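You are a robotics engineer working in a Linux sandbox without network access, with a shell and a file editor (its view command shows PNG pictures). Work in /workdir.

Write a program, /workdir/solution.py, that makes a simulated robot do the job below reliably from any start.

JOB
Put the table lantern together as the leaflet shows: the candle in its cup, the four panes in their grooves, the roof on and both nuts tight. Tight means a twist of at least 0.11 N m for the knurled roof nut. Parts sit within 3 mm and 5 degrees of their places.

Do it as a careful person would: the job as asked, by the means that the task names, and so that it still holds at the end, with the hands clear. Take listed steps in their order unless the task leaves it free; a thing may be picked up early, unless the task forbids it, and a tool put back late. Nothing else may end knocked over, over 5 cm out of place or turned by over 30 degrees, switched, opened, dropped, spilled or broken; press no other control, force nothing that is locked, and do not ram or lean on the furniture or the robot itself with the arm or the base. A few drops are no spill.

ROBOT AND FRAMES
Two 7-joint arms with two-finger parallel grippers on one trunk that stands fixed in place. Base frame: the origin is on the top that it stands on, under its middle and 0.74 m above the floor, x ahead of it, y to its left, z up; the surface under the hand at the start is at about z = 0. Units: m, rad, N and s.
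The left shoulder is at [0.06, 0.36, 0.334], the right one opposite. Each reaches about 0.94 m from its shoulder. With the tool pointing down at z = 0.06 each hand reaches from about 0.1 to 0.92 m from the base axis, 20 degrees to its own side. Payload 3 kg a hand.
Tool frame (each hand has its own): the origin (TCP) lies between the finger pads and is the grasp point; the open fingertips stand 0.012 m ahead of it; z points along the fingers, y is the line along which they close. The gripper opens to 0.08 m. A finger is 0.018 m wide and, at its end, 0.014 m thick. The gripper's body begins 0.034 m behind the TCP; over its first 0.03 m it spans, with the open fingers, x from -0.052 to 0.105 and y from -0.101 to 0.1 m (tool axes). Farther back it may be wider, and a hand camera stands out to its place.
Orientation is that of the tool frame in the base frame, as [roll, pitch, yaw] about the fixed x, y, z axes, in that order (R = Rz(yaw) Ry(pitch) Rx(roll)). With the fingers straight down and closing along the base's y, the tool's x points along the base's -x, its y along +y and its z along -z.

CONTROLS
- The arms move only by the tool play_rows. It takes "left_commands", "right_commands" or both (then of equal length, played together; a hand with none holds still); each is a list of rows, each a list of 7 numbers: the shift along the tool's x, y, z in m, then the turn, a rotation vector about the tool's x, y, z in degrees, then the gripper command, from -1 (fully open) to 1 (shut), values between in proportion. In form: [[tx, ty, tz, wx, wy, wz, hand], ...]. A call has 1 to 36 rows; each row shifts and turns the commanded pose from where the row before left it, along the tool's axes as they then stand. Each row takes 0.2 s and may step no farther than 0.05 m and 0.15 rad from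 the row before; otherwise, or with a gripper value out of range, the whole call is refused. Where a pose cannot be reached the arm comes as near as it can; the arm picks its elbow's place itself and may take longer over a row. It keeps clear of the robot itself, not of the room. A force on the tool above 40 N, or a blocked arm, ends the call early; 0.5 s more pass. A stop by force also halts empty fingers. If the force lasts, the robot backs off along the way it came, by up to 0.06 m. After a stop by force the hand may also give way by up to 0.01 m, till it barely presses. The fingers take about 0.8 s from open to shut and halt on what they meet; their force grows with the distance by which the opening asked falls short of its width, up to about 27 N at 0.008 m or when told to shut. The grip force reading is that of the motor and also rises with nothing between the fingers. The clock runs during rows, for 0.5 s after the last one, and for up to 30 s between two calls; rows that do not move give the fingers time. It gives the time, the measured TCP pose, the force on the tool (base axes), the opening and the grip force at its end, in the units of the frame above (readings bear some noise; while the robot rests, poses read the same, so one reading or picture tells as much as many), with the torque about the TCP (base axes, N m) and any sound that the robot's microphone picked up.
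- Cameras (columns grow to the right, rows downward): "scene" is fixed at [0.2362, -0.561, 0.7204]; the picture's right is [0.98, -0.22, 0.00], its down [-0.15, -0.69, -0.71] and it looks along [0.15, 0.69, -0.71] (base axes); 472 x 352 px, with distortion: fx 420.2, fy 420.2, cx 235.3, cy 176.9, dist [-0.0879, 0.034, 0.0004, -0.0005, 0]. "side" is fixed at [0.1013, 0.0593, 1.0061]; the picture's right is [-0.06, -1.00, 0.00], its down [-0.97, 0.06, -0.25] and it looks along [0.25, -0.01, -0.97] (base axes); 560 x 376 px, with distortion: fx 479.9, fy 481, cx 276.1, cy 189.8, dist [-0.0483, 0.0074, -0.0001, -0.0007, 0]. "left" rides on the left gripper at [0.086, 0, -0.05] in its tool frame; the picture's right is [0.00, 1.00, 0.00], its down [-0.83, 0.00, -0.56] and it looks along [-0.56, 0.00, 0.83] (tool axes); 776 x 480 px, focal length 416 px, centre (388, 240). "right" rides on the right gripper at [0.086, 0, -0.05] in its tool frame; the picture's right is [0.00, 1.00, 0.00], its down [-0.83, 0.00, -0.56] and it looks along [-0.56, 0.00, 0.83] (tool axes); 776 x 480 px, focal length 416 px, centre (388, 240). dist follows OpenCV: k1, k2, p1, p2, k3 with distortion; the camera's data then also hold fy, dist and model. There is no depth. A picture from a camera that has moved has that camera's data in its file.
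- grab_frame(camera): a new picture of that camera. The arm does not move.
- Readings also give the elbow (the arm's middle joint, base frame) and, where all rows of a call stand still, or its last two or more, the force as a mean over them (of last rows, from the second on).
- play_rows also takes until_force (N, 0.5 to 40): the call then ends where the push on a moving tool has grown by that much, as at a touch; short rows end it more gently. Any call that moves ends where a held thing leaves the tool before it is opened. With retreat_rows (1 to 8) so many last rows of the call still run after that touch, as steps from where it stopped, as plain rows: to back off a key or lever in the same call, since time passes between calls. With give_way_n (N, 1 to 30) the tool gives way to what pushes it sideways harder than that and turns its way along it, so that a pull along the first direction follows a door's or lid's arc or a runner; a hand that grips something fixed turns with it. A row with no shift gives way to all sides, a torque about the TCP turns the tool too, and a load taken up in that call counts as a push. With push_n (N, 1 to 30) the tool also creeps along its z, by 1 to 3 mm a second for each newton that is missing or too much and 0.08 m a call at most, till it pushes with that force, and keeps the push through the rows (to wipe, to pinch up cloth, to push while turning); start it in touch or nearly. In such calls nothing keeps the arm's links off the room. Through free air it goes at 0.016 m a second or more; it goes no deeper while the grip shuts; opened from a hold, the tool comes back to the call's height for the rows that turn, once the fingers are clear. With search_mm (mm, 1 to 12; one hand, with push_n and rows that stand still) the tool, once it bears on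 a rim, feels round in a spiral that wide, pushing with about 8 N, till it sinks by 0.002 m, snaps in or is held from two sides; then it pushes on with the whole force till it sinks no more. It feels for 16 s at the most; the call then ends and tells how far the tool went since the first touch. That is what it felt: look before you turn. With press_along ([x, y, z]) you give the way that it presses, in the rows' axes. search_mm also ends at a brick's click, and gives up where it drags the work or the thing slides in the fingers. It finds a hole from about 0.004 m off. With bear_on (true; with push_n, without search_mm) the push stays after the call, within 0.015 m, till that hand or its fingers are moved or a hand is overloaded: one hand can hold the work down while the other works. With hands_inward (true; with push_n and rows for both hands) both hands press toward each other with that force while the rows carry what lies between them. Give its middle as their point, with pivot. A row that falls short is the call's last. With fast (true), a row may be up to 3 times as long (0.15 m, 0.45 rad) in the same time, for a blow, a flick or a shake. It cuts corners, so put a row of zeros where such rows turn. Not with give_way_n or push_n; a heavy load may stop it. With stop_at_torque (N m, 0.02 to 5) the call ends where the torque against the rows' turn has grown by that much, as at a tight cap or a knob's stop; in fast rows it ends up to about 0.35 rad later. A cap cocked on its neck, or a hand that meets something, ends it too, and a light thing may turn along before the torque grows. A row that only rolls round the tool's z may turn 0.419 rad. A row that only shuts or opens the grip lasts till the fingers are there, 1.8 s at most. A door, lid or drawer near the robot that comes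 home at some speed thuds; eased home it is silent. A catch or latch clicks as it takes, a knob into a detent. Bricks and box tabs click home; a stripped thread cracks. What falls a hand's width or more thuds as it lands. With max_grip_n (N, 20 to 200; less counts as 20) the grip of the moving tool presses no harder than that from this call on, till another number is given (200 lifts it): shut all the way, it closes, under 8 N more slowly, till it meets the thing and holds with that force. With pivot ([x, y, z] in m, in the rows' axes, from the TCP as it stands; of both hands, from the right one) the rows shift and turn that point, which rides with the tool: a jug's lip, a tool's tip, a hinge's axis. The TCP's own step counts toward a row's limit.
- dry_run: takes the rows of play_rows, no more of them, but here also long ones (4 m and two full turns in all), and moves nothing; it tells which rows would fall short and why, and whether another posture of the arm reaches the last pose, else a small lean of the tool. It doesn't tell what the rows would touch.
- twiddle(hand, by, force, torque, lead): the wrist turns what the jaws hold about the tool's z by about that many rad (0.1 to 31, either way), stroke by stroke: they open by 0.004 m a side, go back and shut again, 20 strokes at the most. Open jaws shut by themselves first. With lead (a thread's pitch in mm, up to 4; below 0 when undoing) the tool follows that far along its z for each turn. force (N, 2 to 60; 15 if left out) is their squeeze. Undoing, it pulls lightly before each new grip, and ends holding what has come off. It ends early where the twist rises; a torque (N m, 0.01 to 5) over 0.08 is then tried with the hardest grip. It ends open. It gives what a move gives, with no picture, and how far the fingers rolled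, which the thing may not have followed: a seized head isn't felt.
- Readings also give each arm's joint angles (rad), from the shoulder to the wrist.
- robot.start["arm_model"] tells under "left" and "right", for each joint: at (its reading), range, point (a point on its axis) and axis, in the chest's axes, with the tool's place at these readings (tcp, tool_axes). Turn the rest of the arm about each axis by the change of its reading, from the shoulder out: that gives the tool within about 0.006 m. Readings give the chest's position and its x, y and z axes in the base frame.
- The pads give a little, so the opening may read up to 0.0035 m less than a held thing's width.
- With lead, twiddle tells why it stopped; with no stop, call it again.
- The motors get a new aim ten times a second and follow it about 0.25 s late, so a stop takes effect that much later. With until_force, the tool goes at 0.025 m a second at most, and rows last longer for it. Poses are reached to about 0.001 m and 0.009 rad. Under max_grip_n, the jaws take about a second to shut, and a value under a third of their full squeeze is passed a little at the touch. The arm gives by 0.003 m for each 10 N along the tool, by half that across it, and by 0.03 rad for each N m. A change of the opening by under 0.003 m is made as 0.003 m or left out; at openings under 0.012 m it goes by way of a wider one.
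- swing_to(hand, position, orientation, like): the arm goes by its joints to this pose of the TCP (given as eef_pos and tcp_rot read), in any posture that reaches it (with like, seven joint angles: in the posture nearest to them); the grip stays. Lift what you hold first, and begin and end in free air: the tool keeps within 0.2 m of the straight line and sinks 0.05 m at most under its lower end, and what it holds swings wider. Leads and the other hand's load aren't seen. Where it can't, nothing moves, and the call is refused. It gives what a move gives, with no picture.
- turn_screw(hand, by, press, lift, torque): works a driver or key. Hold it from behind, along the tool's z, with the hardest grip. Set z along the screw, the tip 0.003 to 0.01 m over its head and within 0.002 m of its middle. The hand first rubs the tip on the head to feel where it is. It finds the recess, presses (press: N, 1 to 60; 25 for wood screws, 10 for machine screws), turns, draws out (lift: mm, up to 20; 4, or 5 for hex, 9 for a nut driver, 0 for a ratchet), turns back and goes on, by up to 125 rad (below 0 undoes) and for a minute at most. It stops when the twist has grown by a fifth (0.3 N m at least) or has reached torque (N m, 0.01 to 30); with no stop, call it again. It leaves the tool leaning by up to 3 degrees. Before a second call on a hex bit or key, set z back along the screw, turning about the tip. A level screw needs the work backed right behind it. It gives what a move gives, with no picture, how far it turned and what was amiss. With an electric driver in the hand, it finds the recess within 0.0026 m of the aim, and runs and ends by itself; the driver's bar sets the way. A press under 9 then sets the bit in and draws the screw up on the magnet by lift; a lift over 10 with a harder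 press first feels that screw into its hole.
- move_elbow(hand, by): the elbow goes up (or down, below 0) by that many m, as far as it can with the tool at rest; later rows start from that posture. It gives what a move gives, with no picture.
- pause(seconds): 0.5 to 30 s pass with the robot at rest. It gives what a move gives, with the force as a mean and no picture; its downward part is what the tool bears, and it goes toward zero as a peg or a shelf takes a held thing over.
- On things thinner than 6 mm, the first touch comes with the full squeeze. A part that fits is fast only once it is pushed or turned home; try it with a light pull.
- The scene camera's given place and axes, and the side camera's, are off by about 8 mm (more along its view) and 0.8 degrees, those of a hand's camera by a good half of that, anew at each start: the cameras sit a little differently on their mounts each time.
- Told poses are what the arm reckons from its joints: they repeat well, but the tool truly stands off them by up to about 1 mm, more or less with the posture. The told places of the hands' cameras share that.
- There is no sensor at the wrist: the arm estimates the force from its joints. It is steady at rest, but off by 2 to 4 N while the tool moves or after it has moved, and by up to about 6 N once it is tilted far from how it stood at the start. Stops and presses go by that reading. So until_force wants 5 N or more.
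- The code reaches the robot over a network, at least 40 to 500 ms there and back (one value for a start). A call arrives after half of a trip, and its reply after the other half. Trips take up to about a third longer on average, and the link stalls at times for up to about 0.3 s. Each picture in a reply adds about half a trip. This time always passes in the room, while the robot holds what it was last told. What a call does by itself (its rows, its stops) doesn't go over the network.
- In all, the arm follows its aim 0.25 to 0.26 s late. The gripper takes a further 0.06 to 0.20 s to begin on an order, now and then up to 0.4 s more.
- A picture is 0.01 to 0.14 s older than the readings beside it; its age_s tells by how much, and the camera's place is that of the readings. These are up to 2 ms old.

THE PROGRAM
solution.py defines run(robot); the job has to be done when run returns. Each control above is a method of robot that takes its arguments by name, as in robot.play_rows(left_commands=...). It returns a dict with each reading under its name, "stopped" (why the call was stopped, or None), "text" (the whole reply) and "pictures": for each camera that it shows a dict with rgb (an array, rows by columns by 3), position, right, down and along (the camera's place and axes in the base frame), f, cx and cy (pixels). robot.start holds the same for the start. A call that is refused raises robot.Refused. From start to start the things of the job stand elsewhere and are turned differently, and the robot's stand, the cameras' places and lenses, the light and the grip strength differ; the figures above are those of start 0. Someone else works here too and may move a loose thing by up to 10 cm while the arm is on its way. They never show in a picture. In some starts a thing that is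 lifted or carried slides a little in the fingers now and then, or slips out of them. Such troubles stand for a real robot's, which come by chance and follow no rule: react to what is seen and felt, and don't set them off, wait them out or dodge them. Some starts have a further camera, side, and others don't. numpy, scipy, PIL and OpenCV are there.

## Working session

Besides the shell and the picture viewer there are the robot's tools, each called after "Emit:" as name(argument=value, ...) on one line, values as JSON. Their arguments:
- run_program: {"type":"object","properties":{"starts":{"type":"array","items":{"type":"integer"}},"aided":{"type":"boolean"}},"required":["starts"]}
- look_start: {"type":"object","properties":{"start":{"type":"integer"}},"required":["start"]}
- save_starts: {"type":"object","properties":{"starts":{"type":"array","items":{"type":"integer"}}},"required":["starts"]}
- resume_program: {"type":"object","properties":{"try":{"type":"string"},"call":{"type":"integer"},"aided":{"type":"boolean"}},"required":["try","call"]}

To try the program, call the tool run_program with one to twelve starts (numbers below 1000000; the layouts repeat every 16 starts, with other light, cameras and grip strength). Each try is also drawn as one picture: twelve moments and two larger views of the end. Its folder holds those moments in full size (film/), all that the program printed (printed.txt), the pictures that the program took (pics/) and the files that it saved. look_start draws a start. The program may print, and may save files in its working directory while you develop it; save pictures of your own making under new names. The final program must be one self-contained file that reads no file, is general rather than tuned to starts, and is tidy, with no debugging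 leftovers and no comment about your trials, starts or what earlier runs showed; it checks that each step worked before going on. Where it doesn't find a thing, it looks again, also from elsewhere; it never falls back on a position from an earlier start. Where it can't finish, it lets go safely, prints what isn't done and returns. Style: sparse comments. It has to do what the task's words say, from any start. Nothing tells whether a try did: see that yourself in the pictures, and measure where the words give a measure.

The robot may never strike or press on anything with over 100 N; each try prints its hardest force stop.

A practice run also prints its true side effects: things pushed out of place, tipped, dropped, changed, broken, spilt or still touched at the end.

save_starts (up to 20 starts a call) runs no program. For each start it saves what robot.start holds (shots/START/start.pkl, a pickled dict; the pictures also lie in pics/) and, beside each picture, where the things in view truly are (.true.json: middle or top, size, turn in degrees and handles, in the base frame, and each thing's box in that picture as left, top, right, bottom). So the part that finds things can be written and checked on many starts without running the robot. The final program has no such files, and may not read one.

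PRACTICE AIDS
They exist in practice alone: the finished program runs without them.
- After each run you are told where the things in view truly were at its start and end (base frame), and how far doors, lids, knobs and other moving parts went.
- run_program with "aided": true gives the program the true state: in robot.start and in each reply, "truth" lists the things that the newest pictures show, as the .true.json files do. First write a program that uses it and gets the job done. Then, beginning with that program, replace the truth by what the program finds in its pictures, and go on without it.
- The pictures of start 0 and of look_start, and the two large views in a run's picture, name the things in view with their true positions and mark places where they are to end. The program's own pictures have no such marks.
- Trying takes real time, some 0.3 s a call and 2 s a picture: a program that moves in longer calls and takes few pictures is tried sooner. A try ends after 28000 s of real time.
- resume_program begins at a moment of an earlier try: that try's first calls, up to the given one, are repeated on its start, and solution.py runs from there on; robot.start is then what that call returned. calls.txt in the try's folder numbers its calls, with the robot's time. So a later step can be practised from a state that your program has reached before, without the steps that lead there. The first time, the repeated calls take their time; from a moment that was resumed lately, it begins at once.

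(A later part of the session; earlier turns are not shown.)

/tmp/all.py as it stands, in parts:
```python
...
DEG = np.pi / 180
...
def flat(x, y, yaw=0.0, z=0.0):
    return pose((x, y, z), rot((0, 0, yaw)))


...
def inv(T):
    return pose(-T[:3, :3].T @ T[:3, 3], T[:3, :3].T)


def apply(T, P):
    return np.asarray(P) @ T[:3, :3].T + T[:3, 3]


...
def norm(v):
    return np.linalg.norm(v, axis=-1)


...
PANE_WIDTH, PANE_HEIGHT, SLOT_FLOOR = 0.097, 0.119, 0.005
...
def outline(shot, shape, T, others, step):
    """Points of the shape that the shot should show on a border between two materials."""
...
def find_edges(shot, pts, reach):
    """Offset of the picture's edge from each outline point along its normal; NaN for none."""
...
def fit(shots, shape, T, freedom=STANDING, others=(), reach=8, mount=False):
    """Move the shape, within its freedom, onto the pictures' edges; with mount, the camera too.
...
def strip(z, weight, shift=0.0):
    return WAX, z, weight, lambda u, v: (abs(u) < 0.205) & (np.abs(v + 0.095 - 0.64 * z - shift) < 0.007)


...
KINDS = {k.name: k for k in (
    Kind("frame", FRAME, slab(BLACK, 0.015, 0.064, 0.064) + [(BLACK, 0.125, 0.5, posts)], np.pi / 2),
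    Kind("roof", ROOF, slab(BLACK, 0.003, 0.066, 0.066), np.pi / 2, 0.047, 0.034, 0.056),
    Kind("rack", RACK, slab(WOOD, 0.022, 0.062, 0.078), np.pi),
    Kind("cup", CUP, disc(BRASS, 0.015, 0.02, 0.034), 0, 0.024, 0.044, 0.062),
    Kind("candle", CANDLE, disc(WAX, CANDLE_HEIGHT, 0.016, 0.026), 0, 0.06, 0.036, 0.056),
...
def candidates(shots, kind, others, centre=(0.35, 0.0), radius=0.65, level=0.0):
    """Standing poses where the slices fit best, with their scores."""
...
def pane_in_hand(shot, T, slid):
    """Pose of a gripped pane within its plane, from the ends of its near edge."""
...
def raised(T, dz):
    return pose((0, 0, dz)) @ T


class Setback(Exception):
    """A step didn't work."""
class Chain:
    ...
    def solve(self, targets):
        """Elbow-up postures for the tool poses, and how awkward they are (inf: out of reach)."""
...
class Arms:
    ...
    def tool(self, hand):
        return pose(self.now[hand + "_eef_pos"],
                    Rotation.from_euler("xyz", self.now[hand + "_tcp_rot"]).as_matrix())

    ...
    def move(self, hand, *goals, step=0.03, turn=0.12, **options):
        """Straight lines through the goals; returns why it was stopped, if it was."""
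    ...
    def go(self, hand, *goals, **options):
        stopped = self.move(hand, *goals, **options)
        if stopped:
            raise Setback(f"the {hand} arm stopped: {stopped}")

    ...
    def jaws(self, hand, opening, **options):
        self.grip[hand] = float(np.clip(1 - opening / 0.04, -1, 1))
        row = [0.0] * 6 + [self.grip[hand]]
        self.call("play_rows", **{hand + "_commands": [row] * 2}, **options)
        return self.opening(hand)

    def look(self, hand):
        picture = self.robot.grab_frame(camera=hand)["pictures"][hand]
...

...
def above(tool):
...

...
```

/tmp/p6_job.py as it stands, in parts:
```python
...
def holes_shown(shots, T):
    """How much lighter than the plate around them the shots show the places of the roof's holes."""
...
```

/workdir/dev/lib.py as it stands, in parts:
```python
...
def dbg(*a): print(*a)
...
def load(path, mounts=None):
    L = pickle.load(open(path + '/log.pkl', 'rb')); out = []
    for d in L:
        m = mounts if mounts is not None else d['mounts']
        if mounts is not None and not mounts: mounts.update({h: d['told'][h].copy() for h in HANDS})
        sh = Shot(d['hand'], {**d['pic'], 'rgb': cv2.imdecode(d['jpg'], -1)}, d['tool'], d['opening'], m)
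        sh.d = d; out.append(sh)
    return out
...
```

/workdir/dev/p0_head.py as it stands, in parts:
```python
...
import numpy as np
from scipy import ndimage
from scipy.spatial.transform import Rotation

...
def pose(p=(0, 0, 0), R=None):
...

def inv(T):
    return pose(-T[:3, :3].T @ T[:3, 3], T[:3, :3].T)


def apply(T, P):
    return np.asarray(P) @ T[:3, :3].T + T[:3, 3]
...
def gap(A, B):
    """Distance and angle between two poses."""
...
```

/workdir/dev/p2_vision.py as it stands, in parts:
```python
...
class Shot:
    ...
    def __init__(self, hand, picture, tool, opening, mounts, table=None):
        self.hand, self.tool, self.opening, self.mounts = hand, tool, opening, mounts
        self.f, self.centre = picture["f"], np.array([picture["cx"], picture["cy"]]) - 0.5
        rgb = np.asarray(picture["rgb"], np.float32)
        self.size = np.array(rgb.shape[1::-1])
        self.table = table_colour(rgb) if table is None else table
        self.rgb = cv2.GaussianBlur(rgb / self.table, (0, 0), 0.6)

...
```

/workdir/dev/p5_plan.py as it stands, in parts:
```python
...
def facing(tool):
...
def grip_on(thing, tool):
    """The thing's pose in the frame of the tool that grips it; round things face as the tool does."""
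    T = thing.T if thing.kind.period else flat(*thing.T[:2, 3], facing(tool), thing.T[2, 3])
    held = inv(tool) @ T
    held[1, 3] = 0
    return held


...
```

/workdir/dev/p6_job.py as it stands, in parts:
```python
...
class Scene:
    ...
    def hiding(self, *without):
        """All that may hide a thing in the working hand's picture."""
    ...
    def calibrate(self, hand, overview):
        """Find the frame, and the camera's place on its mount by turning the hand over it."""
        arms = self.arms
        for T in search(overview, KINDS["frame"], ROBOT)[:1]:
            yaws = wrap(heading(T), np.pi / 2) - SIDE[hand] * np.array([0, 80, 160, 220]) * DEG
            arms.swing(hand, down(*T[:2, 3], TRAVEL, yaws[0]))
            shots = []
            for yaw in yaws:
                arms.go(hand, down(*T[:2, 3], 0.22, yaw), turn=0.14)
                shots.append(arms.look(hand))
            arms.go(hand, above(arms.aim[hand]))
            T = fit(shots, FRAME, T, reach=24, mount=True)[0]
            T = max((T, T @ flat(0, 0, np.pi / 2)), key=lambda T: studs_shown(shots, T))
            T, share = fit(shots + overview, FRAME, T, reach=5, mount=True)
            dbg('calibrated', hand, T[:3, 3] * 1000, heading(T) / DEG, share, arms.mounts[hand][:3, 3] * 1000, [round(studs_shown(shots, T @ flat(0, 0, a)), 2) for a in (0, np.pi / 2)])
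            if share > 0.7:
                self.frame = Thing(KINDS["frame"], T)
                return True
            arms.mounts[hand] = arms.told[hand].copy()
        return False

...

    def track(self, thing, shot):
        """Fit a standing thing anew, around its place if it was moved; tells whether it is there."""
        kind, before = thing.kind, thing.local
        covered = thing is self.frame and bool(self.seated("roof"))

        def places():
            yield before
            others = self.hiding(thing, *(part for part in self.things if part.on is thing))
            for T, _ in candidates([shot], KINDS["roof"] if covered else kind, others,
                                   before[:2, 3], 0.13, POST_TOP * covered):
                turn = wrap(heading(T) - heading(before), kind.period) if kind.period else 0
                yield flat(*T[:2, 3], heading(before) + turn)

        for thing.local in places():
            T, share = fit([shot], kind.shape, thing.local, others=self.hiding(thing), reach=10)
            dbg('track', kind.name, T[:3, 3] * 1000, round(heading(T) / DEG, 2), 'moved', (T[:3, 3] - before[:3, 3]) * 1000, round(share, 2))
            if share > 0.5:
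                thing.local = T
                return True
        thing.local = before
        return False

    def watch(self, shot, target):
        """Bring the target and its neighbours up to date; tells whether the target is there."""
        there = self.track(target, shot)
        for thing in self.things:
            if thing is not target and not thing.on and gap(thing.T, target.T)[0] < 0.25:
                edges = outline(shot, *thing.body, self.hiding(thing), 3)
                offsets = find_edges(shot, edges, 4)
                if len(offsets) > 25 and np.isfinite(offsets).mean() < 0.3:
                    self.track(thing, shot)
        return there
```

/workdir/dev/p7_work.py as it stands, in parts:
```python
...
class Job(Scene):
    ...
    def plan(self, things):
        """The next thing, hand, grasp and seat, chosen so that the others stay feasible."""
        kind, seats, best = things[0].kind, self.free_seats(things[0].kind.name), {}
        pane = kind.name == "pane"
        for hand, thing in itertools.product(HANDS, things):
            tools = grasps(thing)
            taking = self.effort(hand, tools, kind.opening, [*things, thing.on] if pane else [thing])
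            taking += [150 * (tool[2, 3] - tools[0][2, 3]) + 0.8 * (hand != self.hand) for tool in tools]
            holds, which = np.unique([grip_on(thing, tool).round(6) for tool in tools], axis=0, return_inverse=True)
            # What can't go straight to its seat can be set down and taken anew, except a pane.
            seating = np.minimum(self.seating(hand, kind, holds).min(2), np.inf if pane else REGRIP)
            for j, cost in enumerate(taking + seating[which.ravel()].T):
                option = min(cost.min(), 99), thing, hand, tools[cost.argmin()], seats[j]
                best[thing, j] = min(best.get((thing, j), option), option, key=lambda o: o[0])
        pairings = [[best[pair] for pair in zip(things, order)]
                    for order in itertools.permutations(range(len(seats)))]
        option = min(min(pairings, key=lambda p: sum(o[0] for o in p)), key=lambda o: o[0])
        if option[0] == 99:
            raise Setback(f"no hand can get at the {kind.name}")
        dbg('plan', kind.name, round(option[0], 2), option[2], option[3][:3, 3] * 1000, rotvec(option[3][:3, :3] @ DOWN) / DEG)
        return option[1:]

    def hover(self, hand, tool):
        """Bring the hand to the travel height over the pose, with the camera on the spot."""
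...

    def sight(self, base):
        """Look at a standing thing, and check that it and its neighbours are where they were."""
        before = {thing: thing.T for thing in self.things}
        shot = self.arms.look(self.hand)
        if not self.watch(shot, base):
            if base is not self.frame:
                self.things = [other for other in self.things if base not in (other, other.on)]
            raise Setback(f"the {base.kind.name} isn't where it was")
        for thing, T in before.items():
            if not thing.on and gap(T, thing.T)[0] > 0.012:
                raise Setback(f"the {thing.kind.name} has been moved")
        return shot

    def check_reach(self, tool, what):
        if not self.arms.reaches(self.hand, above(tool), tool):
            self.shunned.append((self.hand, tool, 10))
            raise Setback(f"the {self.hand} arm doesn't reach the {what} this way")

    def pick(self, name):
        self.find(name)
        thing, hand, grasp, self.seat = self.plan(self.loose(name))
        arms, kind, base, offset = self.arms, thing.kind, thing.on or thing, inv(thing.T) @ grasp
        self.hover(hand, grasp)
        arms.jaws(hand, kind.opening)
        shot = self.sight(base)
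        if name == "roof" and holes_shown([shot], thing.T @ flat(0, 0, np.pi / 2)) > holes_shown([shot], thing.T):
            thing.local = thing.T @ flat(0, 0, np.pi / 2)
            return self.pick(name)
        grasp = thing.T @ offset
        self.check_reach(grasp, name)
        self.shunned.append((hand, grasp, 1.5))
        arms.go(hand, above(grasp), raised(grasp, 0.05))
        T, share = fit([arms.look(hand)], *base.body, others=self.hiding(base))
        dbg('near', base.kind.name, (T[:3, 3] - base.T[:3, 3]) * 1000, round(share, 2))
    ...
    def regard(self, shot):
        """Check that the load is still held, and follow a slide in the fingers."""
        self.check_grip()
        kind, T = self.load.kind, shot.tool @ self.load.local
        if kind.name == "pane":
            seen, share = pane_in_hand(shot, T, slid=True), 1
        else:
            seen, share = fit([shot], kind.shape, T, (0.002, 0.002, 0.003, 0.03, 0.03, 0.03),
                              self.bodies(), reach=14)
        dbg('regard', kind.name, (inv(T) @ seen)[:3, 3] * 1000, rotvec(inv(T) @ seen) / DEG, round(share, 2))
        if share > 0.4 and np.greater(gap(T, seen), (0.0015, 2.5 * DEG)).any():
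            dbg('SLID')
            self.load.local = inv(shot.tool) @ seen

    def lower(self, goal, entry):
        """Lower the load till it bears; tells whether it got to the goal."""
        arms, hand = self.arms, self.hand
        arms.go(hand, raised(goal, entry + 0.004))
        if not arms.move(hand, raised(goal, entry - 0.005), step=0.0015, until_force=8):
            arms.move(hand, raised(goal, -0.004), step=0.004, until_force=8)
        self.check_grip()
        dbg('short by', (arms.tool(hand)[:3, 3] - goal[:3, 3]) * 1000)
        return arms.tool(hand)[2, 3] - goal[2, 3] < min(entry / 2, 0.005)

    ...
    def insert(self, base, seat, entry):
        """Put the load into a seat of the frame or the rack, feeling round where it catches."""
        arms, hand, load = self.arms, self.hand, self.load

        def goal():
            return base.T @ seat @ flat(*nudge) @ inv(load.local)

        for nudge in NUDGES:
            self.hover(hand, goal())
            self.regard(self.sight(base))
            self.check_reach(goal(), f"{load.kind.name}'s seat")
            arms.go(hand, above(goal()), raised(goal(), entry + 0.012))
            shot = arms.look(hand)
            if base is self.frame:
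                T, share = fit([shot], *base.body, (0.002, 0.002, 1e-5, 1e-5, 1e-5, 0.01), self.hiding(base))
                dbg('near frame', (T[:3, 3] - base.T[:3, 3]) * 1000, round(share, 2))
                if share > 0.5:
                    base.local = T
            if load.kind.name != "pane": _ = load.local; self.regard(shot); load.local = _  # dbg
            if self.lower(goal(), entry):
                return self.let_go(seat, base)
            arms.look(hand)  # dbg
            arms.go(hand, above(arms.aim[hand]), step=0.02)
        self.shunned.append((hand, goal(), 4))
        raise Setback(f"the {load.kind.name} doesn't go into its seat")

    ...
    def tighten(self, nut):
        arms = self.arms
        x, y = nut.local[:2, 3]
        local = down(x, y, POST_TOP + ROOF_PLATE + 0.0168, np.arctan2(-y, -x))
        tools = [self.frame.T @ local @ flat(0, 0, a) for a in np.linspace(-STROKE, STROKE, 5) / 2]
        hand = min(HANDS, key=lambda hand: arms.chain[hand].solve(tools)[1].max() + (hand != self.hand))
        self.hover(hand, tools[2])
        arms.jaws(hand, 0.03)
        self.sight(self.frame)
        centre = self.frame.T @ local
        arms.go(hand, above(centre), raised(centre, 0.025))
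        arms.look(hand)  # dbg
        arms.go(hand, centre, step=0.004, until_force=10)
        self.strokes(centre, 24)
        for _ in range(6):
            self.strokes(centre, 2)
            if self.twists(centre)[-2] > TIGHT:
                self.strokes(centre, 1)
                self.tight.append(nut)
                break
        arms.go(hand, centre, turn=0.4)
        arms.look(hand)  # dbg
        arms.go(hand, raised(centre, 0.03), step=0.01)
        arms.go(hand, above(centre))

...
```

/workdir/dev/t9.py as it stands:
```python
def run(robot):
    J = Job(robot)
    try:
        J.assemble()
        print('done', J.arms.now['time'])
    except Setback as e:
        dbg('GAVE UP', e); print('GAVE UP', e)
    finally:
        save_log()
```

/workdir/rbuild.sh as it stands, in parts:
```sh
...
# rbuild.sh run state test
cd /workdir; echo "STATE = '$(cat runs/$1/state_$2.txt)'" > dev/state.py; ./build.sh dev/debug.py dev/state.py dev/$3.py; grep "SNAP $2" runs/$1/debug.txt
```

View /workdir/my/a.png

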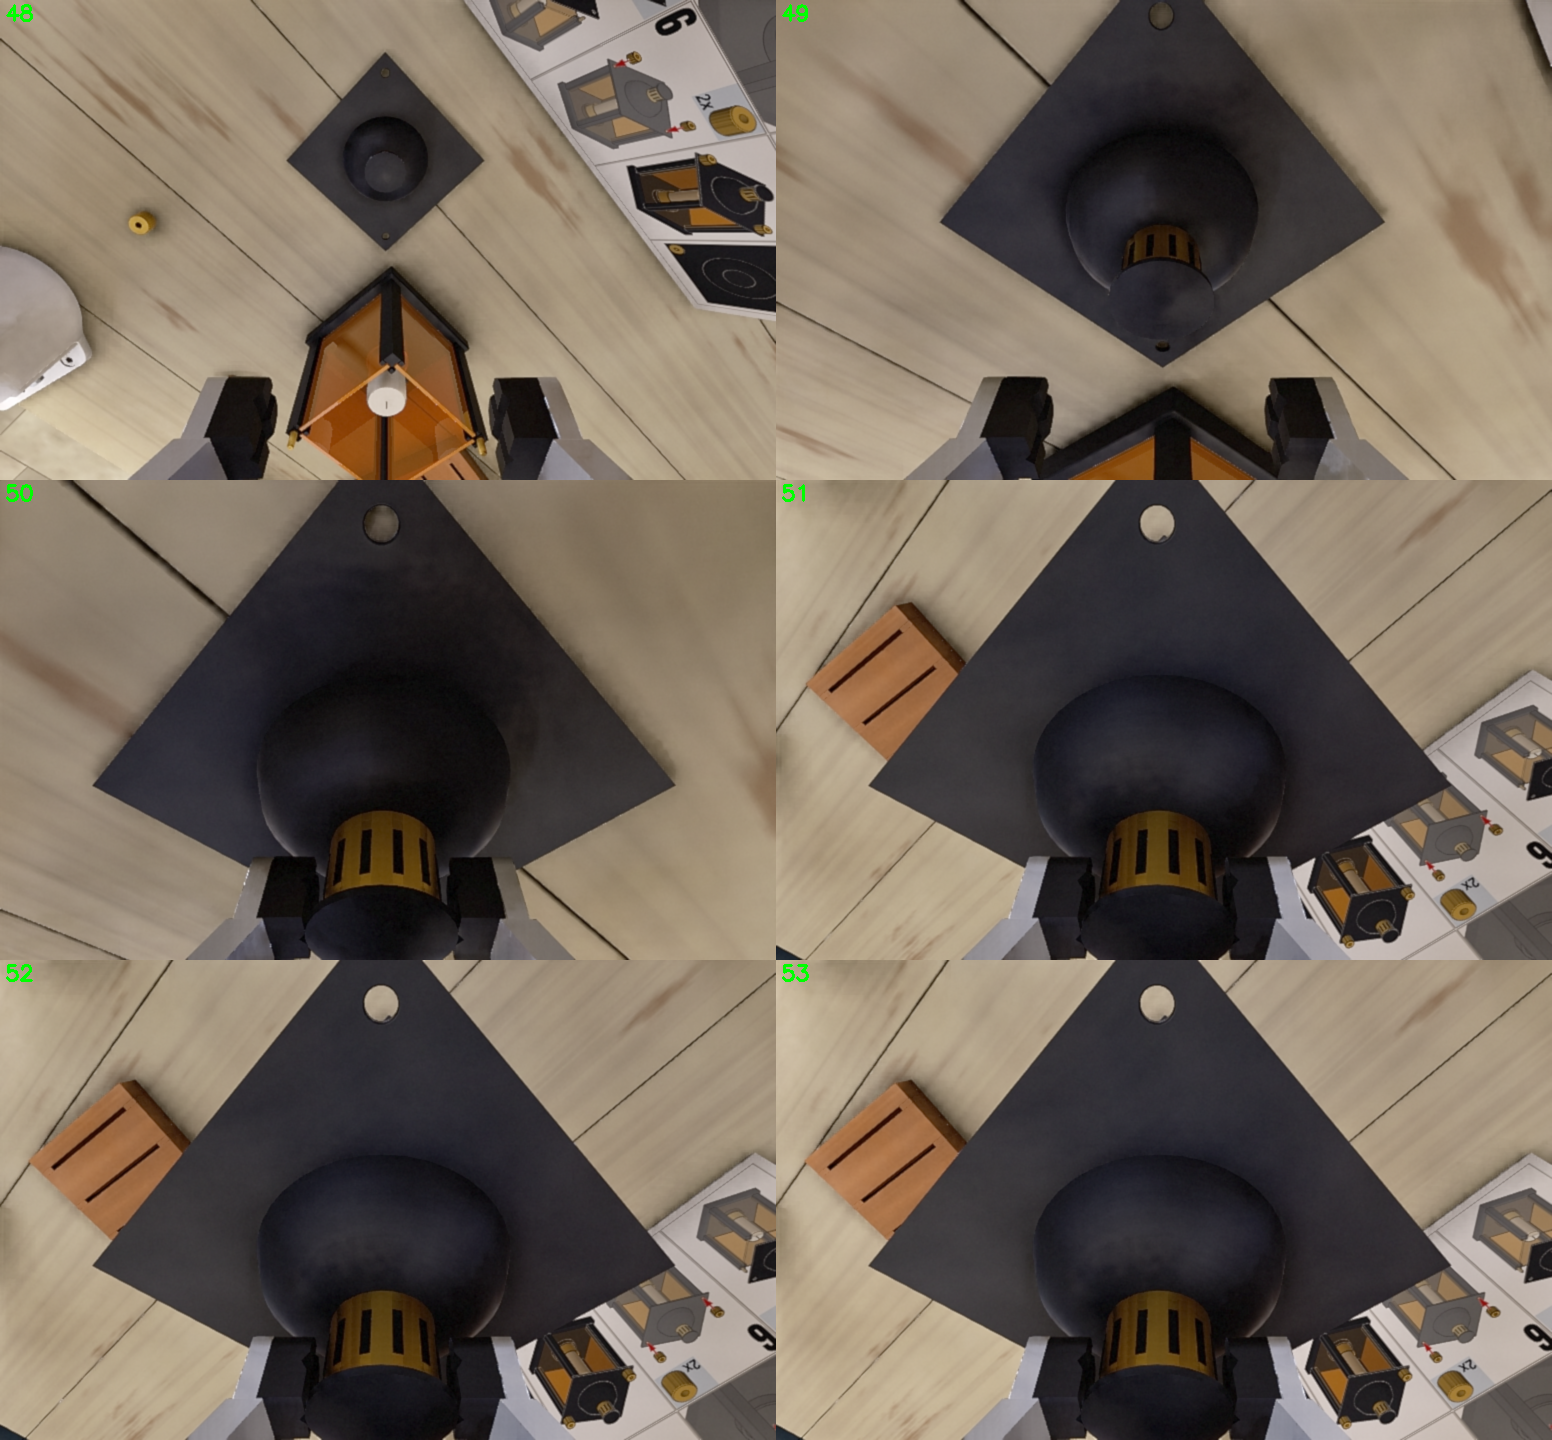

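```bash
cd /workdir/dev && python3 - <<'E'
def sub(f, a, b):
    s=open(f).read(); assert a in s, (f,a); open(f,'w').write(s.replace(a,b))
sub('p5_plan.py','''    """The thing's pose in the frame of the tool that grips it; round things face as the tool does."""
    T = thing.T if thing.kind.period else flat(*thing.T[:2, 3], facing(tool), thing.T[2, 3])''','''    """The thing's pose in the frame of the tool that grips it; all but the roof face as the tool does."""
    T = thing.T if thing.kind.name == "roof" else flat(*thing.T[:2, 3], facing(tool), thing.T[2, 3])''')
E
cat > l10.py <<'E'
from lib import *
import lib
for run in sys.argv[1:]:
    S=load(run); print(run)
    held=None
    for i,s in enumerate(S):
        if not 0.002<s.opening<0.005: continue
        out=[]; lib.dbg=lambda *a: out.append(' '.join(map(str,a[1:])) if 'corner' in a[0] else '')
        tr=[t for t in s.d['truth'] or [] if 'pane' in t['name'] and 'rack' not in t['name']]
        if s.d['tag'].endswith('pick'):
            T=flat(*s.tool[:2,3],facing(s.tool),SLOT_FLOOR); T=pane_in_hand(s,T,False)
        else: T=pane_in_hand(s,s.tool@held,True)
        held=inv(s.tool)@T
        c=apply(T,(0,0,PANE_HEIGHT/2))
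        t=min(tr,key=lambda t:norm(t['centre']-c)) if tr else None
        print(i,s.d['tag'][-12:],out[1:],'held',apply(held,(0,0,PANE_HEIGHT/2))*1000,'true',apply(inv(s.tool),t['centre'])*1000 if t else '','tilt',round(np.arccos(T[2,2])/DEG,1),t and t['tilt'])
E
python3 l10.py ../runs/023_start0 | head -24;  python3 l10.py ../runs/023_start5 | head -20; python3 l10.py ../runs/023_start14 | head -36
```

```text
../runs/023_start0
26 le/step/pick ['1 -2.0'] held [ 0.37 -0.15 47.69] true [ 1.47 -0.25 47.18] tilt 0.0 0
27 insert/sight ['0 -1.5', '1 -0.5'] held [ 0.59 -0.15 48.01] true [ 1.71 -0.14 47.38] tilt 12.2 12
28 place/insert ['0 -0.5', '1 1.0'] held [ 0.68 -0.15 47.94] true [ 0.98 -0.32 47.84] tilt 3.2 3
29 mble/retreat ['0 -16.0', '1 19.5'] held [ 3.37 -0.15 47.68] true [ 3.91  0.46 47.06] tilt 6.6 6
30 insert/sight ['0 0.0', '1 -0.5'] held [ 3.36 -0.15 47.74] true [ 4.02 -0.31 47.12] tilt 15.4 15
31 place/insert ['0 0.0', '1 0.0'] held [ 3.36 -0.15 47.74] true [ 4.07 -0.03 46.93] tilt 10.7 10
32 place/insert ['0 -12.0', '1 18.0'] held [ 5.31 -0.15 47.17] true [ 6.03  0.08 47.1 ] tilt 13.1 13
33 insert/sight ['0 0.5', '1 -1.0'] held [ 5.23 -0.15 47.21] true [ 5.62  0.59 46.61] tilt 17.7 17
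34 place/insert ['0 -0.5', '1 0.0'] held [ 5.31 -0.15 47.28] true [ 5.55 -0.11 46.61] tilt 17.1 17
35 place/insert ['0 -9.0', '1 16.0'] held [ 6.71 -0.15 46.62] true [ 6.81 -0.03 46.46] tilt 18.8 18
36 insert/sight ['0 0.0', '1 -1.5'] held [ 6.71 -0.15 46.77] true [ 7.09  0.39 46.68] tilt 19.4 19
37 place/insert ['0 0.0', '1 0.0'] held [ 6.71 -0.15 46.77] true [ 7.03 -0.05 46.57] tilt 22.3 22
38 place/insert ['0 -4.0', '1 7.0'] held [ 7.3  -0.15 46.52] true [ 7.64  0.17 45.85] tilt 23.2 23
39 insert/sight ['0 0.0', '1 0.0'] held [ 7.3  -0.15 46.51] true [ 7.34 -0.11 46.31] tilt 20.4 20
40 place/insert ['0 0.0', '1 0.0'] held [ 7.3  -0.15 46.51] true [ 7.45  0.43 45.61] tilt 24.1 24
41 place/insert ['0 -3.0', '1 6.0'] held [ 7.74 -0.15 46.25] true [ 8.47  0.42 45.75] tilt 24.9 25
42 insert/sight ['0 0.0', '1 0.0'] held [ 7.74 -0.15 46.24] true [ 8.26 -0.39 45.47] tilt 20.9 21
43 place/insert ['0 0.0', '1 -1.0'] held [ 7.74 -0.15 46.34] true [ 8.62 -0.4  46.19] tilt 24.9 25
44 place/insert ['0 -2.0', '1 4.0'] held [ 8.03 -0.14 46.17] true [ 8.59  0.28 46.11] tilt 25.3 25
45 insert/sight ['0 0.0', '1 0.5'] held [ 8.03 -0.14 46.12] true [ 7.95  0.07 46.23] tilt 21.1 21
46 place/insert ['0 0.0', '1 0.0'] held [ 8.03 -0.14 46.11] true [ 8.66  0.14 45.87] tilt 27.2 27
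47 place/insert ['0 -1.5', '1 1.5'] held [ 8.25 -0.14 46.14] true [ 8.75 -0.13 45.37] tilt 27.6 27
48 insert/sight ['0 0.0', '1 0.5'] held [ 8.25 -0.14 46.09] true [ 8.49 -0.35 45.18] tilt 21.4 21
../runs/023_start5
26 le/step/pick ['1 3.5'] held [-0.76  0.03 47.31] true [ 0.45 -0.08 46.81] tilt 0.0 0
27 insert/sight ['0 -1.5', '1 -0.5'] held [-0.52  0.03 47.67] true [-0.03 -0.33 47.9 ] tilt 12.3 12
28 place/insert ['0 0.0', '1 -0.0'] held [-0.52  0.03 47.67] true [-0.17 -0.02 48.06] tilt 0.4 0
32 le/step/pick ['1 -1.5'] held [ 0.17  0.32 47.35] true [ 1.43  0.49 46.85] tilt 0.0 0
33 insert/sight ['0 -2.0', '1 -0.5'] held [ 0.49  0.32 47.8 ] true [ 0.67 -0.58 47.56] tilt 12.1 12
34 place/insert ['0 0.5', '1 0.5'] held [ 0.41  0.32 47.63] true [ 1.51 -0.34 47.38] tilt 0.4 0
38 le/step/pick ['1 1.5'] held [-0.47  0.18 47.91] true [ 0.61  0.19 47.41] tilt 0.0 0
39 insert/sight ['0 -1.5', '1 0.0'] held [-0.21  0.18 48.19] true [ 0.69  0.43 48.41] tilt 12.2 12
40 place/insert ['0 -0.0', '1 0.5'] held [-0.2   0.18 48.11] true [ 0.05  0.42 47.81] tilt 0.4 0
44 le/step/pick ['1 1.5'] held [-0.35  0.01 47.31] true [ 1.22  0.48 46.81] tilt 0.0 0
45 insert/sight ['0 -1.5', '1 -0.5'] held [-0.11  0.01 47.68] true [ 0.35 -0.11 47.86] tilt 12.4 12
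46 place/insert ['0 0.0', '1 0.0'] held [-0.11  0.01 47.67] true [ 0.55  0.78 47.51] tilt 0.1 0
../runs/023_start14
31 le/step/pick ['1 3.4'] held [-0.57 -0.04 48.03] true [ 0.72  0.18 47.53] tilt 0.0 0
32 insert/sight ['0 -1.5', '1 -1.0'] held [-0.35 -0.04 48.44] true [ 0.01  0.65 48.04] tilt 12.2 12
33 place/insert ['0 -0.0', '1 0.5'] held [-0.34 -0.04 48.37] true [-0.22  0.63 48.25] tilt 0.1 0
37 le/step/pick ['1 3.9'] held [-0.78  0.07 47.9 ] true [ 0.31  0.42 47.41] tilt 0.0 0
38 insert/sight ['0 -1.5', '1 -0.0'] held [-0.55  0.07 48.17] true [ 0.07  0.   48.14] tilt 12.1 12
39 place/insert ['0 -0.0', '1 1.0'] held [-0.53  0.07 48.03] true [ 0.42  0.5  47.8 ] tilt 0.5 0
43 le/step/pick ['1 3.5'] held [-0.48  0.2  47.91] true [ 0.93 -0.12 47.41] tilt 0.0 0
44 insert/sight ['0 -2.0', '1 0.5'] held [-0.16  0.2  48.18] true [ 0.79  0.35 47.88] tilt 12.7 12
45 place/insert ['0 -0.0', '1 0.5'] held [-0.15  0.2  48.11] true [-0.14  0.35 47.81] tilt 0.8 0
46 place/insert ['0 -37.9'] held [ 6.29  0.21 49.19] true [ 6.72  0.23 46.16] tilt 8.4 8
47 insert/sight ['0 2.0', '1 18.9'] held [ 5.98  0.2  46.81] true [ 6.17  0.42 47.  ] tilt 20.0 20
48 place/insert ['0 -0.5', '1 -0.5'] held [ 6.06  0.2  46.93] true [ 6.81 -0.06 46.4 ] tilt 0.6 0
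52 le/step/pick ['1 4.0'] held [-0.9   0.09 47.68] true [ 0.14 -0.32 47.18] tilt nan 0
53 insert/sight ['0 -2.0', '1 -0.5'] held [-0.57  0.09 48.14] true [ 0.13  0.37 47.67] tilt 12.1 12
54 place/insert ['0 -0.5', '1 -0.0'] held [-0.49  0.09 48.23] true [ 0.11  0.56 47.39] tilt 4.9 5
55 place/insert ['0 -14.5', '1 18.0'] held [ 2.28  0.09 47.72] true [ 3.    0.63 46.77] tilt 8.2 8
56 insert/sight ['0 0.5', '1 -1.0'] held [ 2.18  0.09 47.79] true [ 3.15  0.18 47.03] tilt 15.4 15
57 place/insert ['0 -1.0', '1 -0.5'] held [ 2.35  0.09 48.03] true [ 2.44 -0.4  46.88] tilt 11.9 11
58 place/insert ['0 -4.0', '1 6.5'] held [ 3.1   0.09 47.69] true [ 3.41  0.63 46.75] tilt 12.8 12
59 insert/sight ['0 1.0', '1 -0.0'] held [ 2.93  0.09 47.54] true [ 3.99 -0.02 47.65] tilt 16.4 16
60 place/insert ['0 -0.0', '1 -1.0'] held [ 2.92  0.09 47.68] true [ 3.3   0.56 47.33] tilt 13.9 14
61 place/insert ['0 -1.0', '1 2.0'] held [ 3.11  0.09 47.55] true [ 3.58 -0.2  46.88] tilt 14.4 14
62 insert/sight ['0 -0.0', '1 -0.0'] held [ 3.11  0.09 47.55] true [ 3.95  0.15 47.04] tilt 16.8 16
63 place/insert ['0 -0.0', '1 -0.0'] held [ 3.11  0.09 47.55] true [ 3.66  0.02 46.55] tilt 14.1 14
64 place/insert ['0 -6.0', '1 7.0'] held [ 4.18  0.09 47.49] true [ 4.48  0.53 47.14] tilt 15.4 15
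65 insert/sight ['0 -0.0', '1 1.0'] held [ 4.19  0.09 47.35] true [ 4.95 -0.21 46.52] tilt 17.9 17
66 place/insert ['0 0.5', '1 -1.0'] held [ 4.1   0.09 47.41] true [ 4.63  0.54 46.5 ] tilt 17.7 17
67 place/insert ['0 -1.5', '1 3.0'] held [ 4.37  0.09 47.22] true [ 4.5  -0.28 46.74] tilt 18.1 18
68 insert/sight ['0 -0.0', '1 -0.0'] held [ 4.38  0.09 47.22] true [ 4.56  0.51 46.62] tilt 17.9 18
69 place/insert ['0 -0.0', '1 -0.0'] held [ 4.38  0.09 47.23] true [ 4.31  0.67 46.99] tilt 17.9 17
70 place/insert ['0 -5.5', '1 7.5'] held [ 5.35  0.09 47.02] true [ 6.01  0.21 46.8 ] tilt 19.0 19
71 insert/sight ['0 0.5', '1 0.5'] held [ 5.26  0.09 46.89] true [ 5.9   0.41 46.54] tilt 19.0 19
72 place/insert ['0 -0.0', '1 -0.5'] held [ 5.26  0.09 46.95] true [ 5.54 -0.13 46.29] tilt 21.4 21
73 place/insert ['0 -2.0', '1 2.5'] held [ 5.61  0.09 46.91] true [ 6.01  0.54 46.41] tilt 21.8 21
74 insert/sight ['0 -0.0', '1 -0.0'] held [ 5.61  0.09 46.91] true [ 5.9   0.04 46.82] tilt 19.6 19/workdir/dev/l10.py:16: RuntimeWarning: invalid value encountered in arccos
  print(i,s.d['tag'][-12:],out[1:],'held',apply(held,(0,0,PANE_HEIGHT/2))*1000,'true',apply(inv(s.tool),t['centre'])*1000 if t else '','tilt',round(np.arccos(T[2,2])/DEG,1),t and t['tilt'])
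Traceback (most recent call last):
  File "/workdir/dev/l10.py", line 12, in <module>
    else: T=pane_in_hand(s,s.tool@held,True)
            ~~~~~~~~~~~~^^^^^^^^^^^^^^^^^^^^
  File "/tmp/all.py", line 491, in pane_in_hand
    dbg('     lateral', (inv(T) @ seen)[:3, 3] * 1000, rotvec(inv(T) @ seen) / DEG)
                                                       ~~~~~~^^^^^^^^^^^^^^^
  File "/tmp/all.py", line 31, in rotvec
    return Rotation.from_matrix(R[:3, :3]).as_rotvec()
           ~~~~~~~~~~~~~~~~~~~~^^^^^^^^^^^
  File "scipy/spatial/transform/_rotation.pyx", line 1143, in scipy.spatial.transform._rotation.Rotation.from_matrix
ValueError: Non-positive determinant (left-handed or null coordinate frame) in rotation matrix 0: [[ 9.69e+43 -1.15e+46 -8.68e+44]
 [-1.15e+46  1.36e+48  1.03e+47]
 [-8.68e+44  1.03e+47  7.78e+45]].
/workdir/dev/l10.py:16: RuntimeWarning: invalid value encountered in arccos
  print(i,s.d['tag'][-12:],out[1:],'held',apply(held,(0,0,PANE_HEIGHT/2))*1000,'true',apply(inv(s.tool),t['centre'])*1000 if t else '','tilt',round(np.arccos(T[2,2])/DEG,1),t and t['tilt'])
Traceback (most recent call last):
  File "/workdir/dev/l10.py", line 12, in <module>
    else: T=pane_in_hand(s,s.tool@held,True)
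            ~~~~~~~~~~~~^^^^^^^^^^^^^^^^^^^^
  File "/tmp/all.py", line 491, in pane_in_hand
    dbg('     lateral', (inv(T) @ seen)[:3, 3] * 1000, rotvec(inv(T) @ seen) / DEG)
                                                       ~~~~~~^^^^^^^^^^^^^^^
  File "/tmp/all.py", line 31, in rotvec
    return Rotation.from_matrix(R[:3, :3]).as_rotvec()
           ~~~~~~~~~~~~~~~~~~~~^^^^^^^^^^^
  File "scipy/spatial/transform/_rotation.pyx", line 1143, in scipy.spatial.transform._rotation.Rotation.from_matrix
ValueError: Non-positive determinant (left-handed or null coordinate frame) in rotation matrix 0: [[ 1.11e+09 -1.23e+08  2.49e+09]
 [-1.23e+08  1.35e+07 -2.76e+08]
 [ 2.49e+09 -2.76e+08  5.61e+09]].
```

```bash
cd /workdir/dev && python3 - <<'E'
def sub(f, a, b):
    s=open(f).read(); assert a in s, (f,a); open(f,'w').write(s.replace(a,b))
sub('p0_head.py','''def inv(T):
    return pose(-T[:3, :3].T @ T[:3, 3], T[:3, :3].T)


''','')
sub('p0_head.py','from scipy import ndimage\n','from numpy.linalg import inv\nfrom scipy import ndimage\n')
sub('p6_job.py','def track(self, thing, shot):','def track(self, thing, shots):')
sub('p6_job.py','candidates([shot], KINDS["roof"]','candidates(shots, KINDS["roof"]')
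sub('p6_job.py','fit([shot], kind.shape, thing.local','fit(shots, kind.shape, thing.local')
s=open('p6_job.py').read()
s=s[:s.index('    def watch(')]+'''    def watch(self, shots, target):
        """Bring the target and its neighbours up to date; tells whether the target is there."""
        there = self.track(target, shots)
        for thing in self.things:
            if thing is not target and not thing.on and gap(thing.T, target.T)[0] < 0.25:
                offsets = np.concatenate([find_edges(shot, outline(shot, *thing.body, self.hiding(thing), 3), 4)
                                          for shot in shots])
                if len(offsets) > 25 and np.isfinite(offsets).mean() < 0.3:
                    self.track(thing, shots)
        return there

'''
open('p6_job.py','w').write(s)
s=open('p7_work.py').read()
i,j=s.index('    def sight('),s.index('    def check_reach(')
s=s[:i]+'''    def sight(self, hand, tool, base):
        """Look at a standing thing from over the tool pose; it and its neighbours must have stayed."""
        views, shots, before = [tool], [], {thing: thing.T for thing in self.things}
        if self.load and self.load.kind.name == "roof":
            # The roof hides what lies straight below it.
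            views = [tool @ pose((0, y, 0)) for y in (-0.2, 0.2)]
            views = [view for view in views if view[0, 3] > 0.22
                     and np.isfinite(self.arms.chain[hand].solve(above(view))[1][0])]
        for view in views:
            self.hover(hand, view)
            shots.append(self.arms.look(hand))
        if shots and not self.watch(shots, base):
            if base is not self.frame:
                self.things = [other for other in self.things if base not in (other, other.on)]
            raise Setback(f"the {base.kind.name} isn't where it was")
        for thing, T in before.items():
            if not thing.on and gap(T, thing.T)[0] > 0.012:
                raise Setback(f"the {thing.kind.name} has been moved")
        return shots

'''+s[j:]
open('p7_work.py','w').write(s)
sub('p7_work.py','''        self.hover(hand, grasp)
        arms.jaws(hand, kind.opening)
        shot = self.sight(base)
        if name == "roof" and holes_shown([shot], thing.T @ flat(0, 0, np.pi / 2)) > holes_shown([shot], thing.T):''','''        shots = self.sight(hand, grasp, base)
        arms.jaws(hand, kind.opening)
        if name == "roof" and holes_shown(shots, thing.T @ flat(0, 0, np.pi / 2)) > holes_shown(shots, thing.T):''')
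sub('p7_work.py','''            self.hover(hand, goal())
            self.regard(self.sight(base))
            self.check_reach(goal(), f"{load.kind.name}'s seat")
            arms.go(hand, above(goal()), raised(goal(), entry + 0.012))''','''            for shot in self.sight(hand, goal(), base):
                self.regard(shot)
            self.check_reach(goal(), f"{load.kind.name}'s seat")
            arms.go(hand, above(goal()), raised(goal(), entry + 0.018))''')
sub('p7_work.py','''            if load.kind.name != "pane": _ = load.local; self.regard(shot); load.local = _  # dbg
''','''            if load.kind.name == "pane":
                self.regard(shot)
            else: _ = load.local; self.regard(shot); load.local = _  # dbg
''')
sub('p7_work.py','''        arms.go(hand, raised(goal, entry + 0.004))
        if not arms.move(hand, raised(goal, entry - 0.005), step=0.0015, until_force=8):''','''        arms.go(hand, raised(goal, entry + 0.017))
        if not arms.move(hand, raised(goal, entry - 0.005), step=0.0015, until_force=8):''')
sub('p7_work.py','''        if share > 0.4 and np.greater(gap(T, seen), (0.0015, 2.5 * DEG)).any():
            dbg('SLID')
''','''        if np.greater(gap(T, seen), (0.0015, 2.5 * DEG)).any(): dbg('SLID')
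        if kind.name == "pane" or share > 0.4 and np.greater(gap(T, seen), (0.0015, 2.5 * DEG)).any():
''')
sub('p7_work.py','''        self.hover(hand, tools[2])
        arms.jaws(hand, 0.03)
        self.sight(self.frame)
''','''        self.sight(hand, tools[2], self.frame)
        arms.jaws(hand, 0.03)
''')
E
cd .. && ./build.sh dev/debug.py dev/t9.py && cat > dev/rep.py <<'E'
# key lines of a run, with the truth of the load in the tool frame
from lib import *
import re
run=sys.argv[1]; L=pickle.load(open(run+'/log.pkl','rb'))
keys=('plan','SETBACK','regard','short','verify','twists','near','track','SLID','set down','GAVE','held','calibrated')+tuple(sys.argv[2:])
cur=None
for l in open(run+'/debug.txt'):
    m=re.match(r'   pic (\d+)',l)
    if m: cur=int(m.group(1))
    if l.startswith(keys):
        l=re.sub(r' +',' ',l.strip()).replace('[ ','[').replace(' ]',']').replace('np.float32','')
        if l.startswith(('regard','held')) and L[cur]['truth']:
            c=[(apply(inv(L[cur]['tool']),t['centre'])*1000,t) for t in L[cur]['truth'] if t['name'].split()[-1] in('cup','candle','pane','roof','nut')]
            if c:
                p,t=min(c,key=lambda c:norm(c[0]*(1,1,0.3))); l+=f" TRUE {p.round(1)} tilt {t['tilt']}"
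        print(cur,l[:170])
E
```

```text
(no output)
```

Emit:
run_program(starts=[5], aided=true)

```text
start 5: the program ran to its end; ended at 954 s after 608 calls; force stops 0; side effects: none; picture: runs/024_start5/film.png
truly, at the start (base frame, m): candle cup middle [0.138, 0.074, 0.013], turned 56.0 degrees; lantern candle middle [0.495, 0.037, 0.039], turned -14.0 degrees; amber pane middle [0.145, -0.146, 0.065], turned -101.0 degrees; amber pane middle [0.184, -0.154, 0.065], turned -101.0 degrees; amber pane middle [0.223, -0.161, 0.065], turned -101.0 degrees; amber pane middle [0.266, -0.169, 0.065], turned -101.0 degrees; lantern roof middle [0.464, 0.203, 0.029], turned 2.0 degrees; knurled roof nut middle [0.154, 0.133, 0.007], turned -108.0 degrees; knurled roof nut middle [0.247, 0.32, 0.007], turned 19.0 degrees; leaflet middle [0.697, 0.07, 0.133], turned -90.0 degrees; ashtray middle [0.724, 0.552, 0.018], turned -90.0 degrees; lantern frame middle [0.331, 0.055, 0.076], turned -90.0 degrees
truly, at the end (base frame, m): candle cup middle [0.308, 0.086, 0.031], turned -119.0 degrees; lantern candle middle [0.308, 0.085, 0.061], turned 172.0 degrees; amber pane middle [0.329, 0.133, 0.078], turned -24.0 degrees; amber pane middle [0.356, 0.065, 0.078], turned -114.0 degrees; amber pane middle [0.287, 0.039, 0.078], turned -24.0 degrees; amber pane middle [0.261, 0.107, 0.078], turned -114.0 degrees; lantern roof middle [0.308, 0.086, 0.167], turned 66.0 degrees; knurled roof nut middle [0.336, 0.014, 0.148], turned -54.0 degrees; knurled roof nut middle [0.281, 0.157, 0.148], turned -136.0 degrees; lantern frame middle [0.308, 0.086, 0.076], turned -114.0 degrees; pane rack middle [0.205, -0.158, 0.013], turned -101.0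 degrees
the nut isn't under the hand
the nut has been moved
the left arm stopped: stopped in row 3 (left hand): the held thing left the tool; the commanded pose is now the measured one
the frame has been moved
the left arm stopped: stopped in row 6 (left hand): the held thing left the tool; the commanded pose is now the measured one
the frame has been moved
the left arm stopped: stopped in row 6 (left hand): the held thing left the tool; the commanded pose is now the measured one
the frame has been moved
GAVE UP the frame has been moved
```

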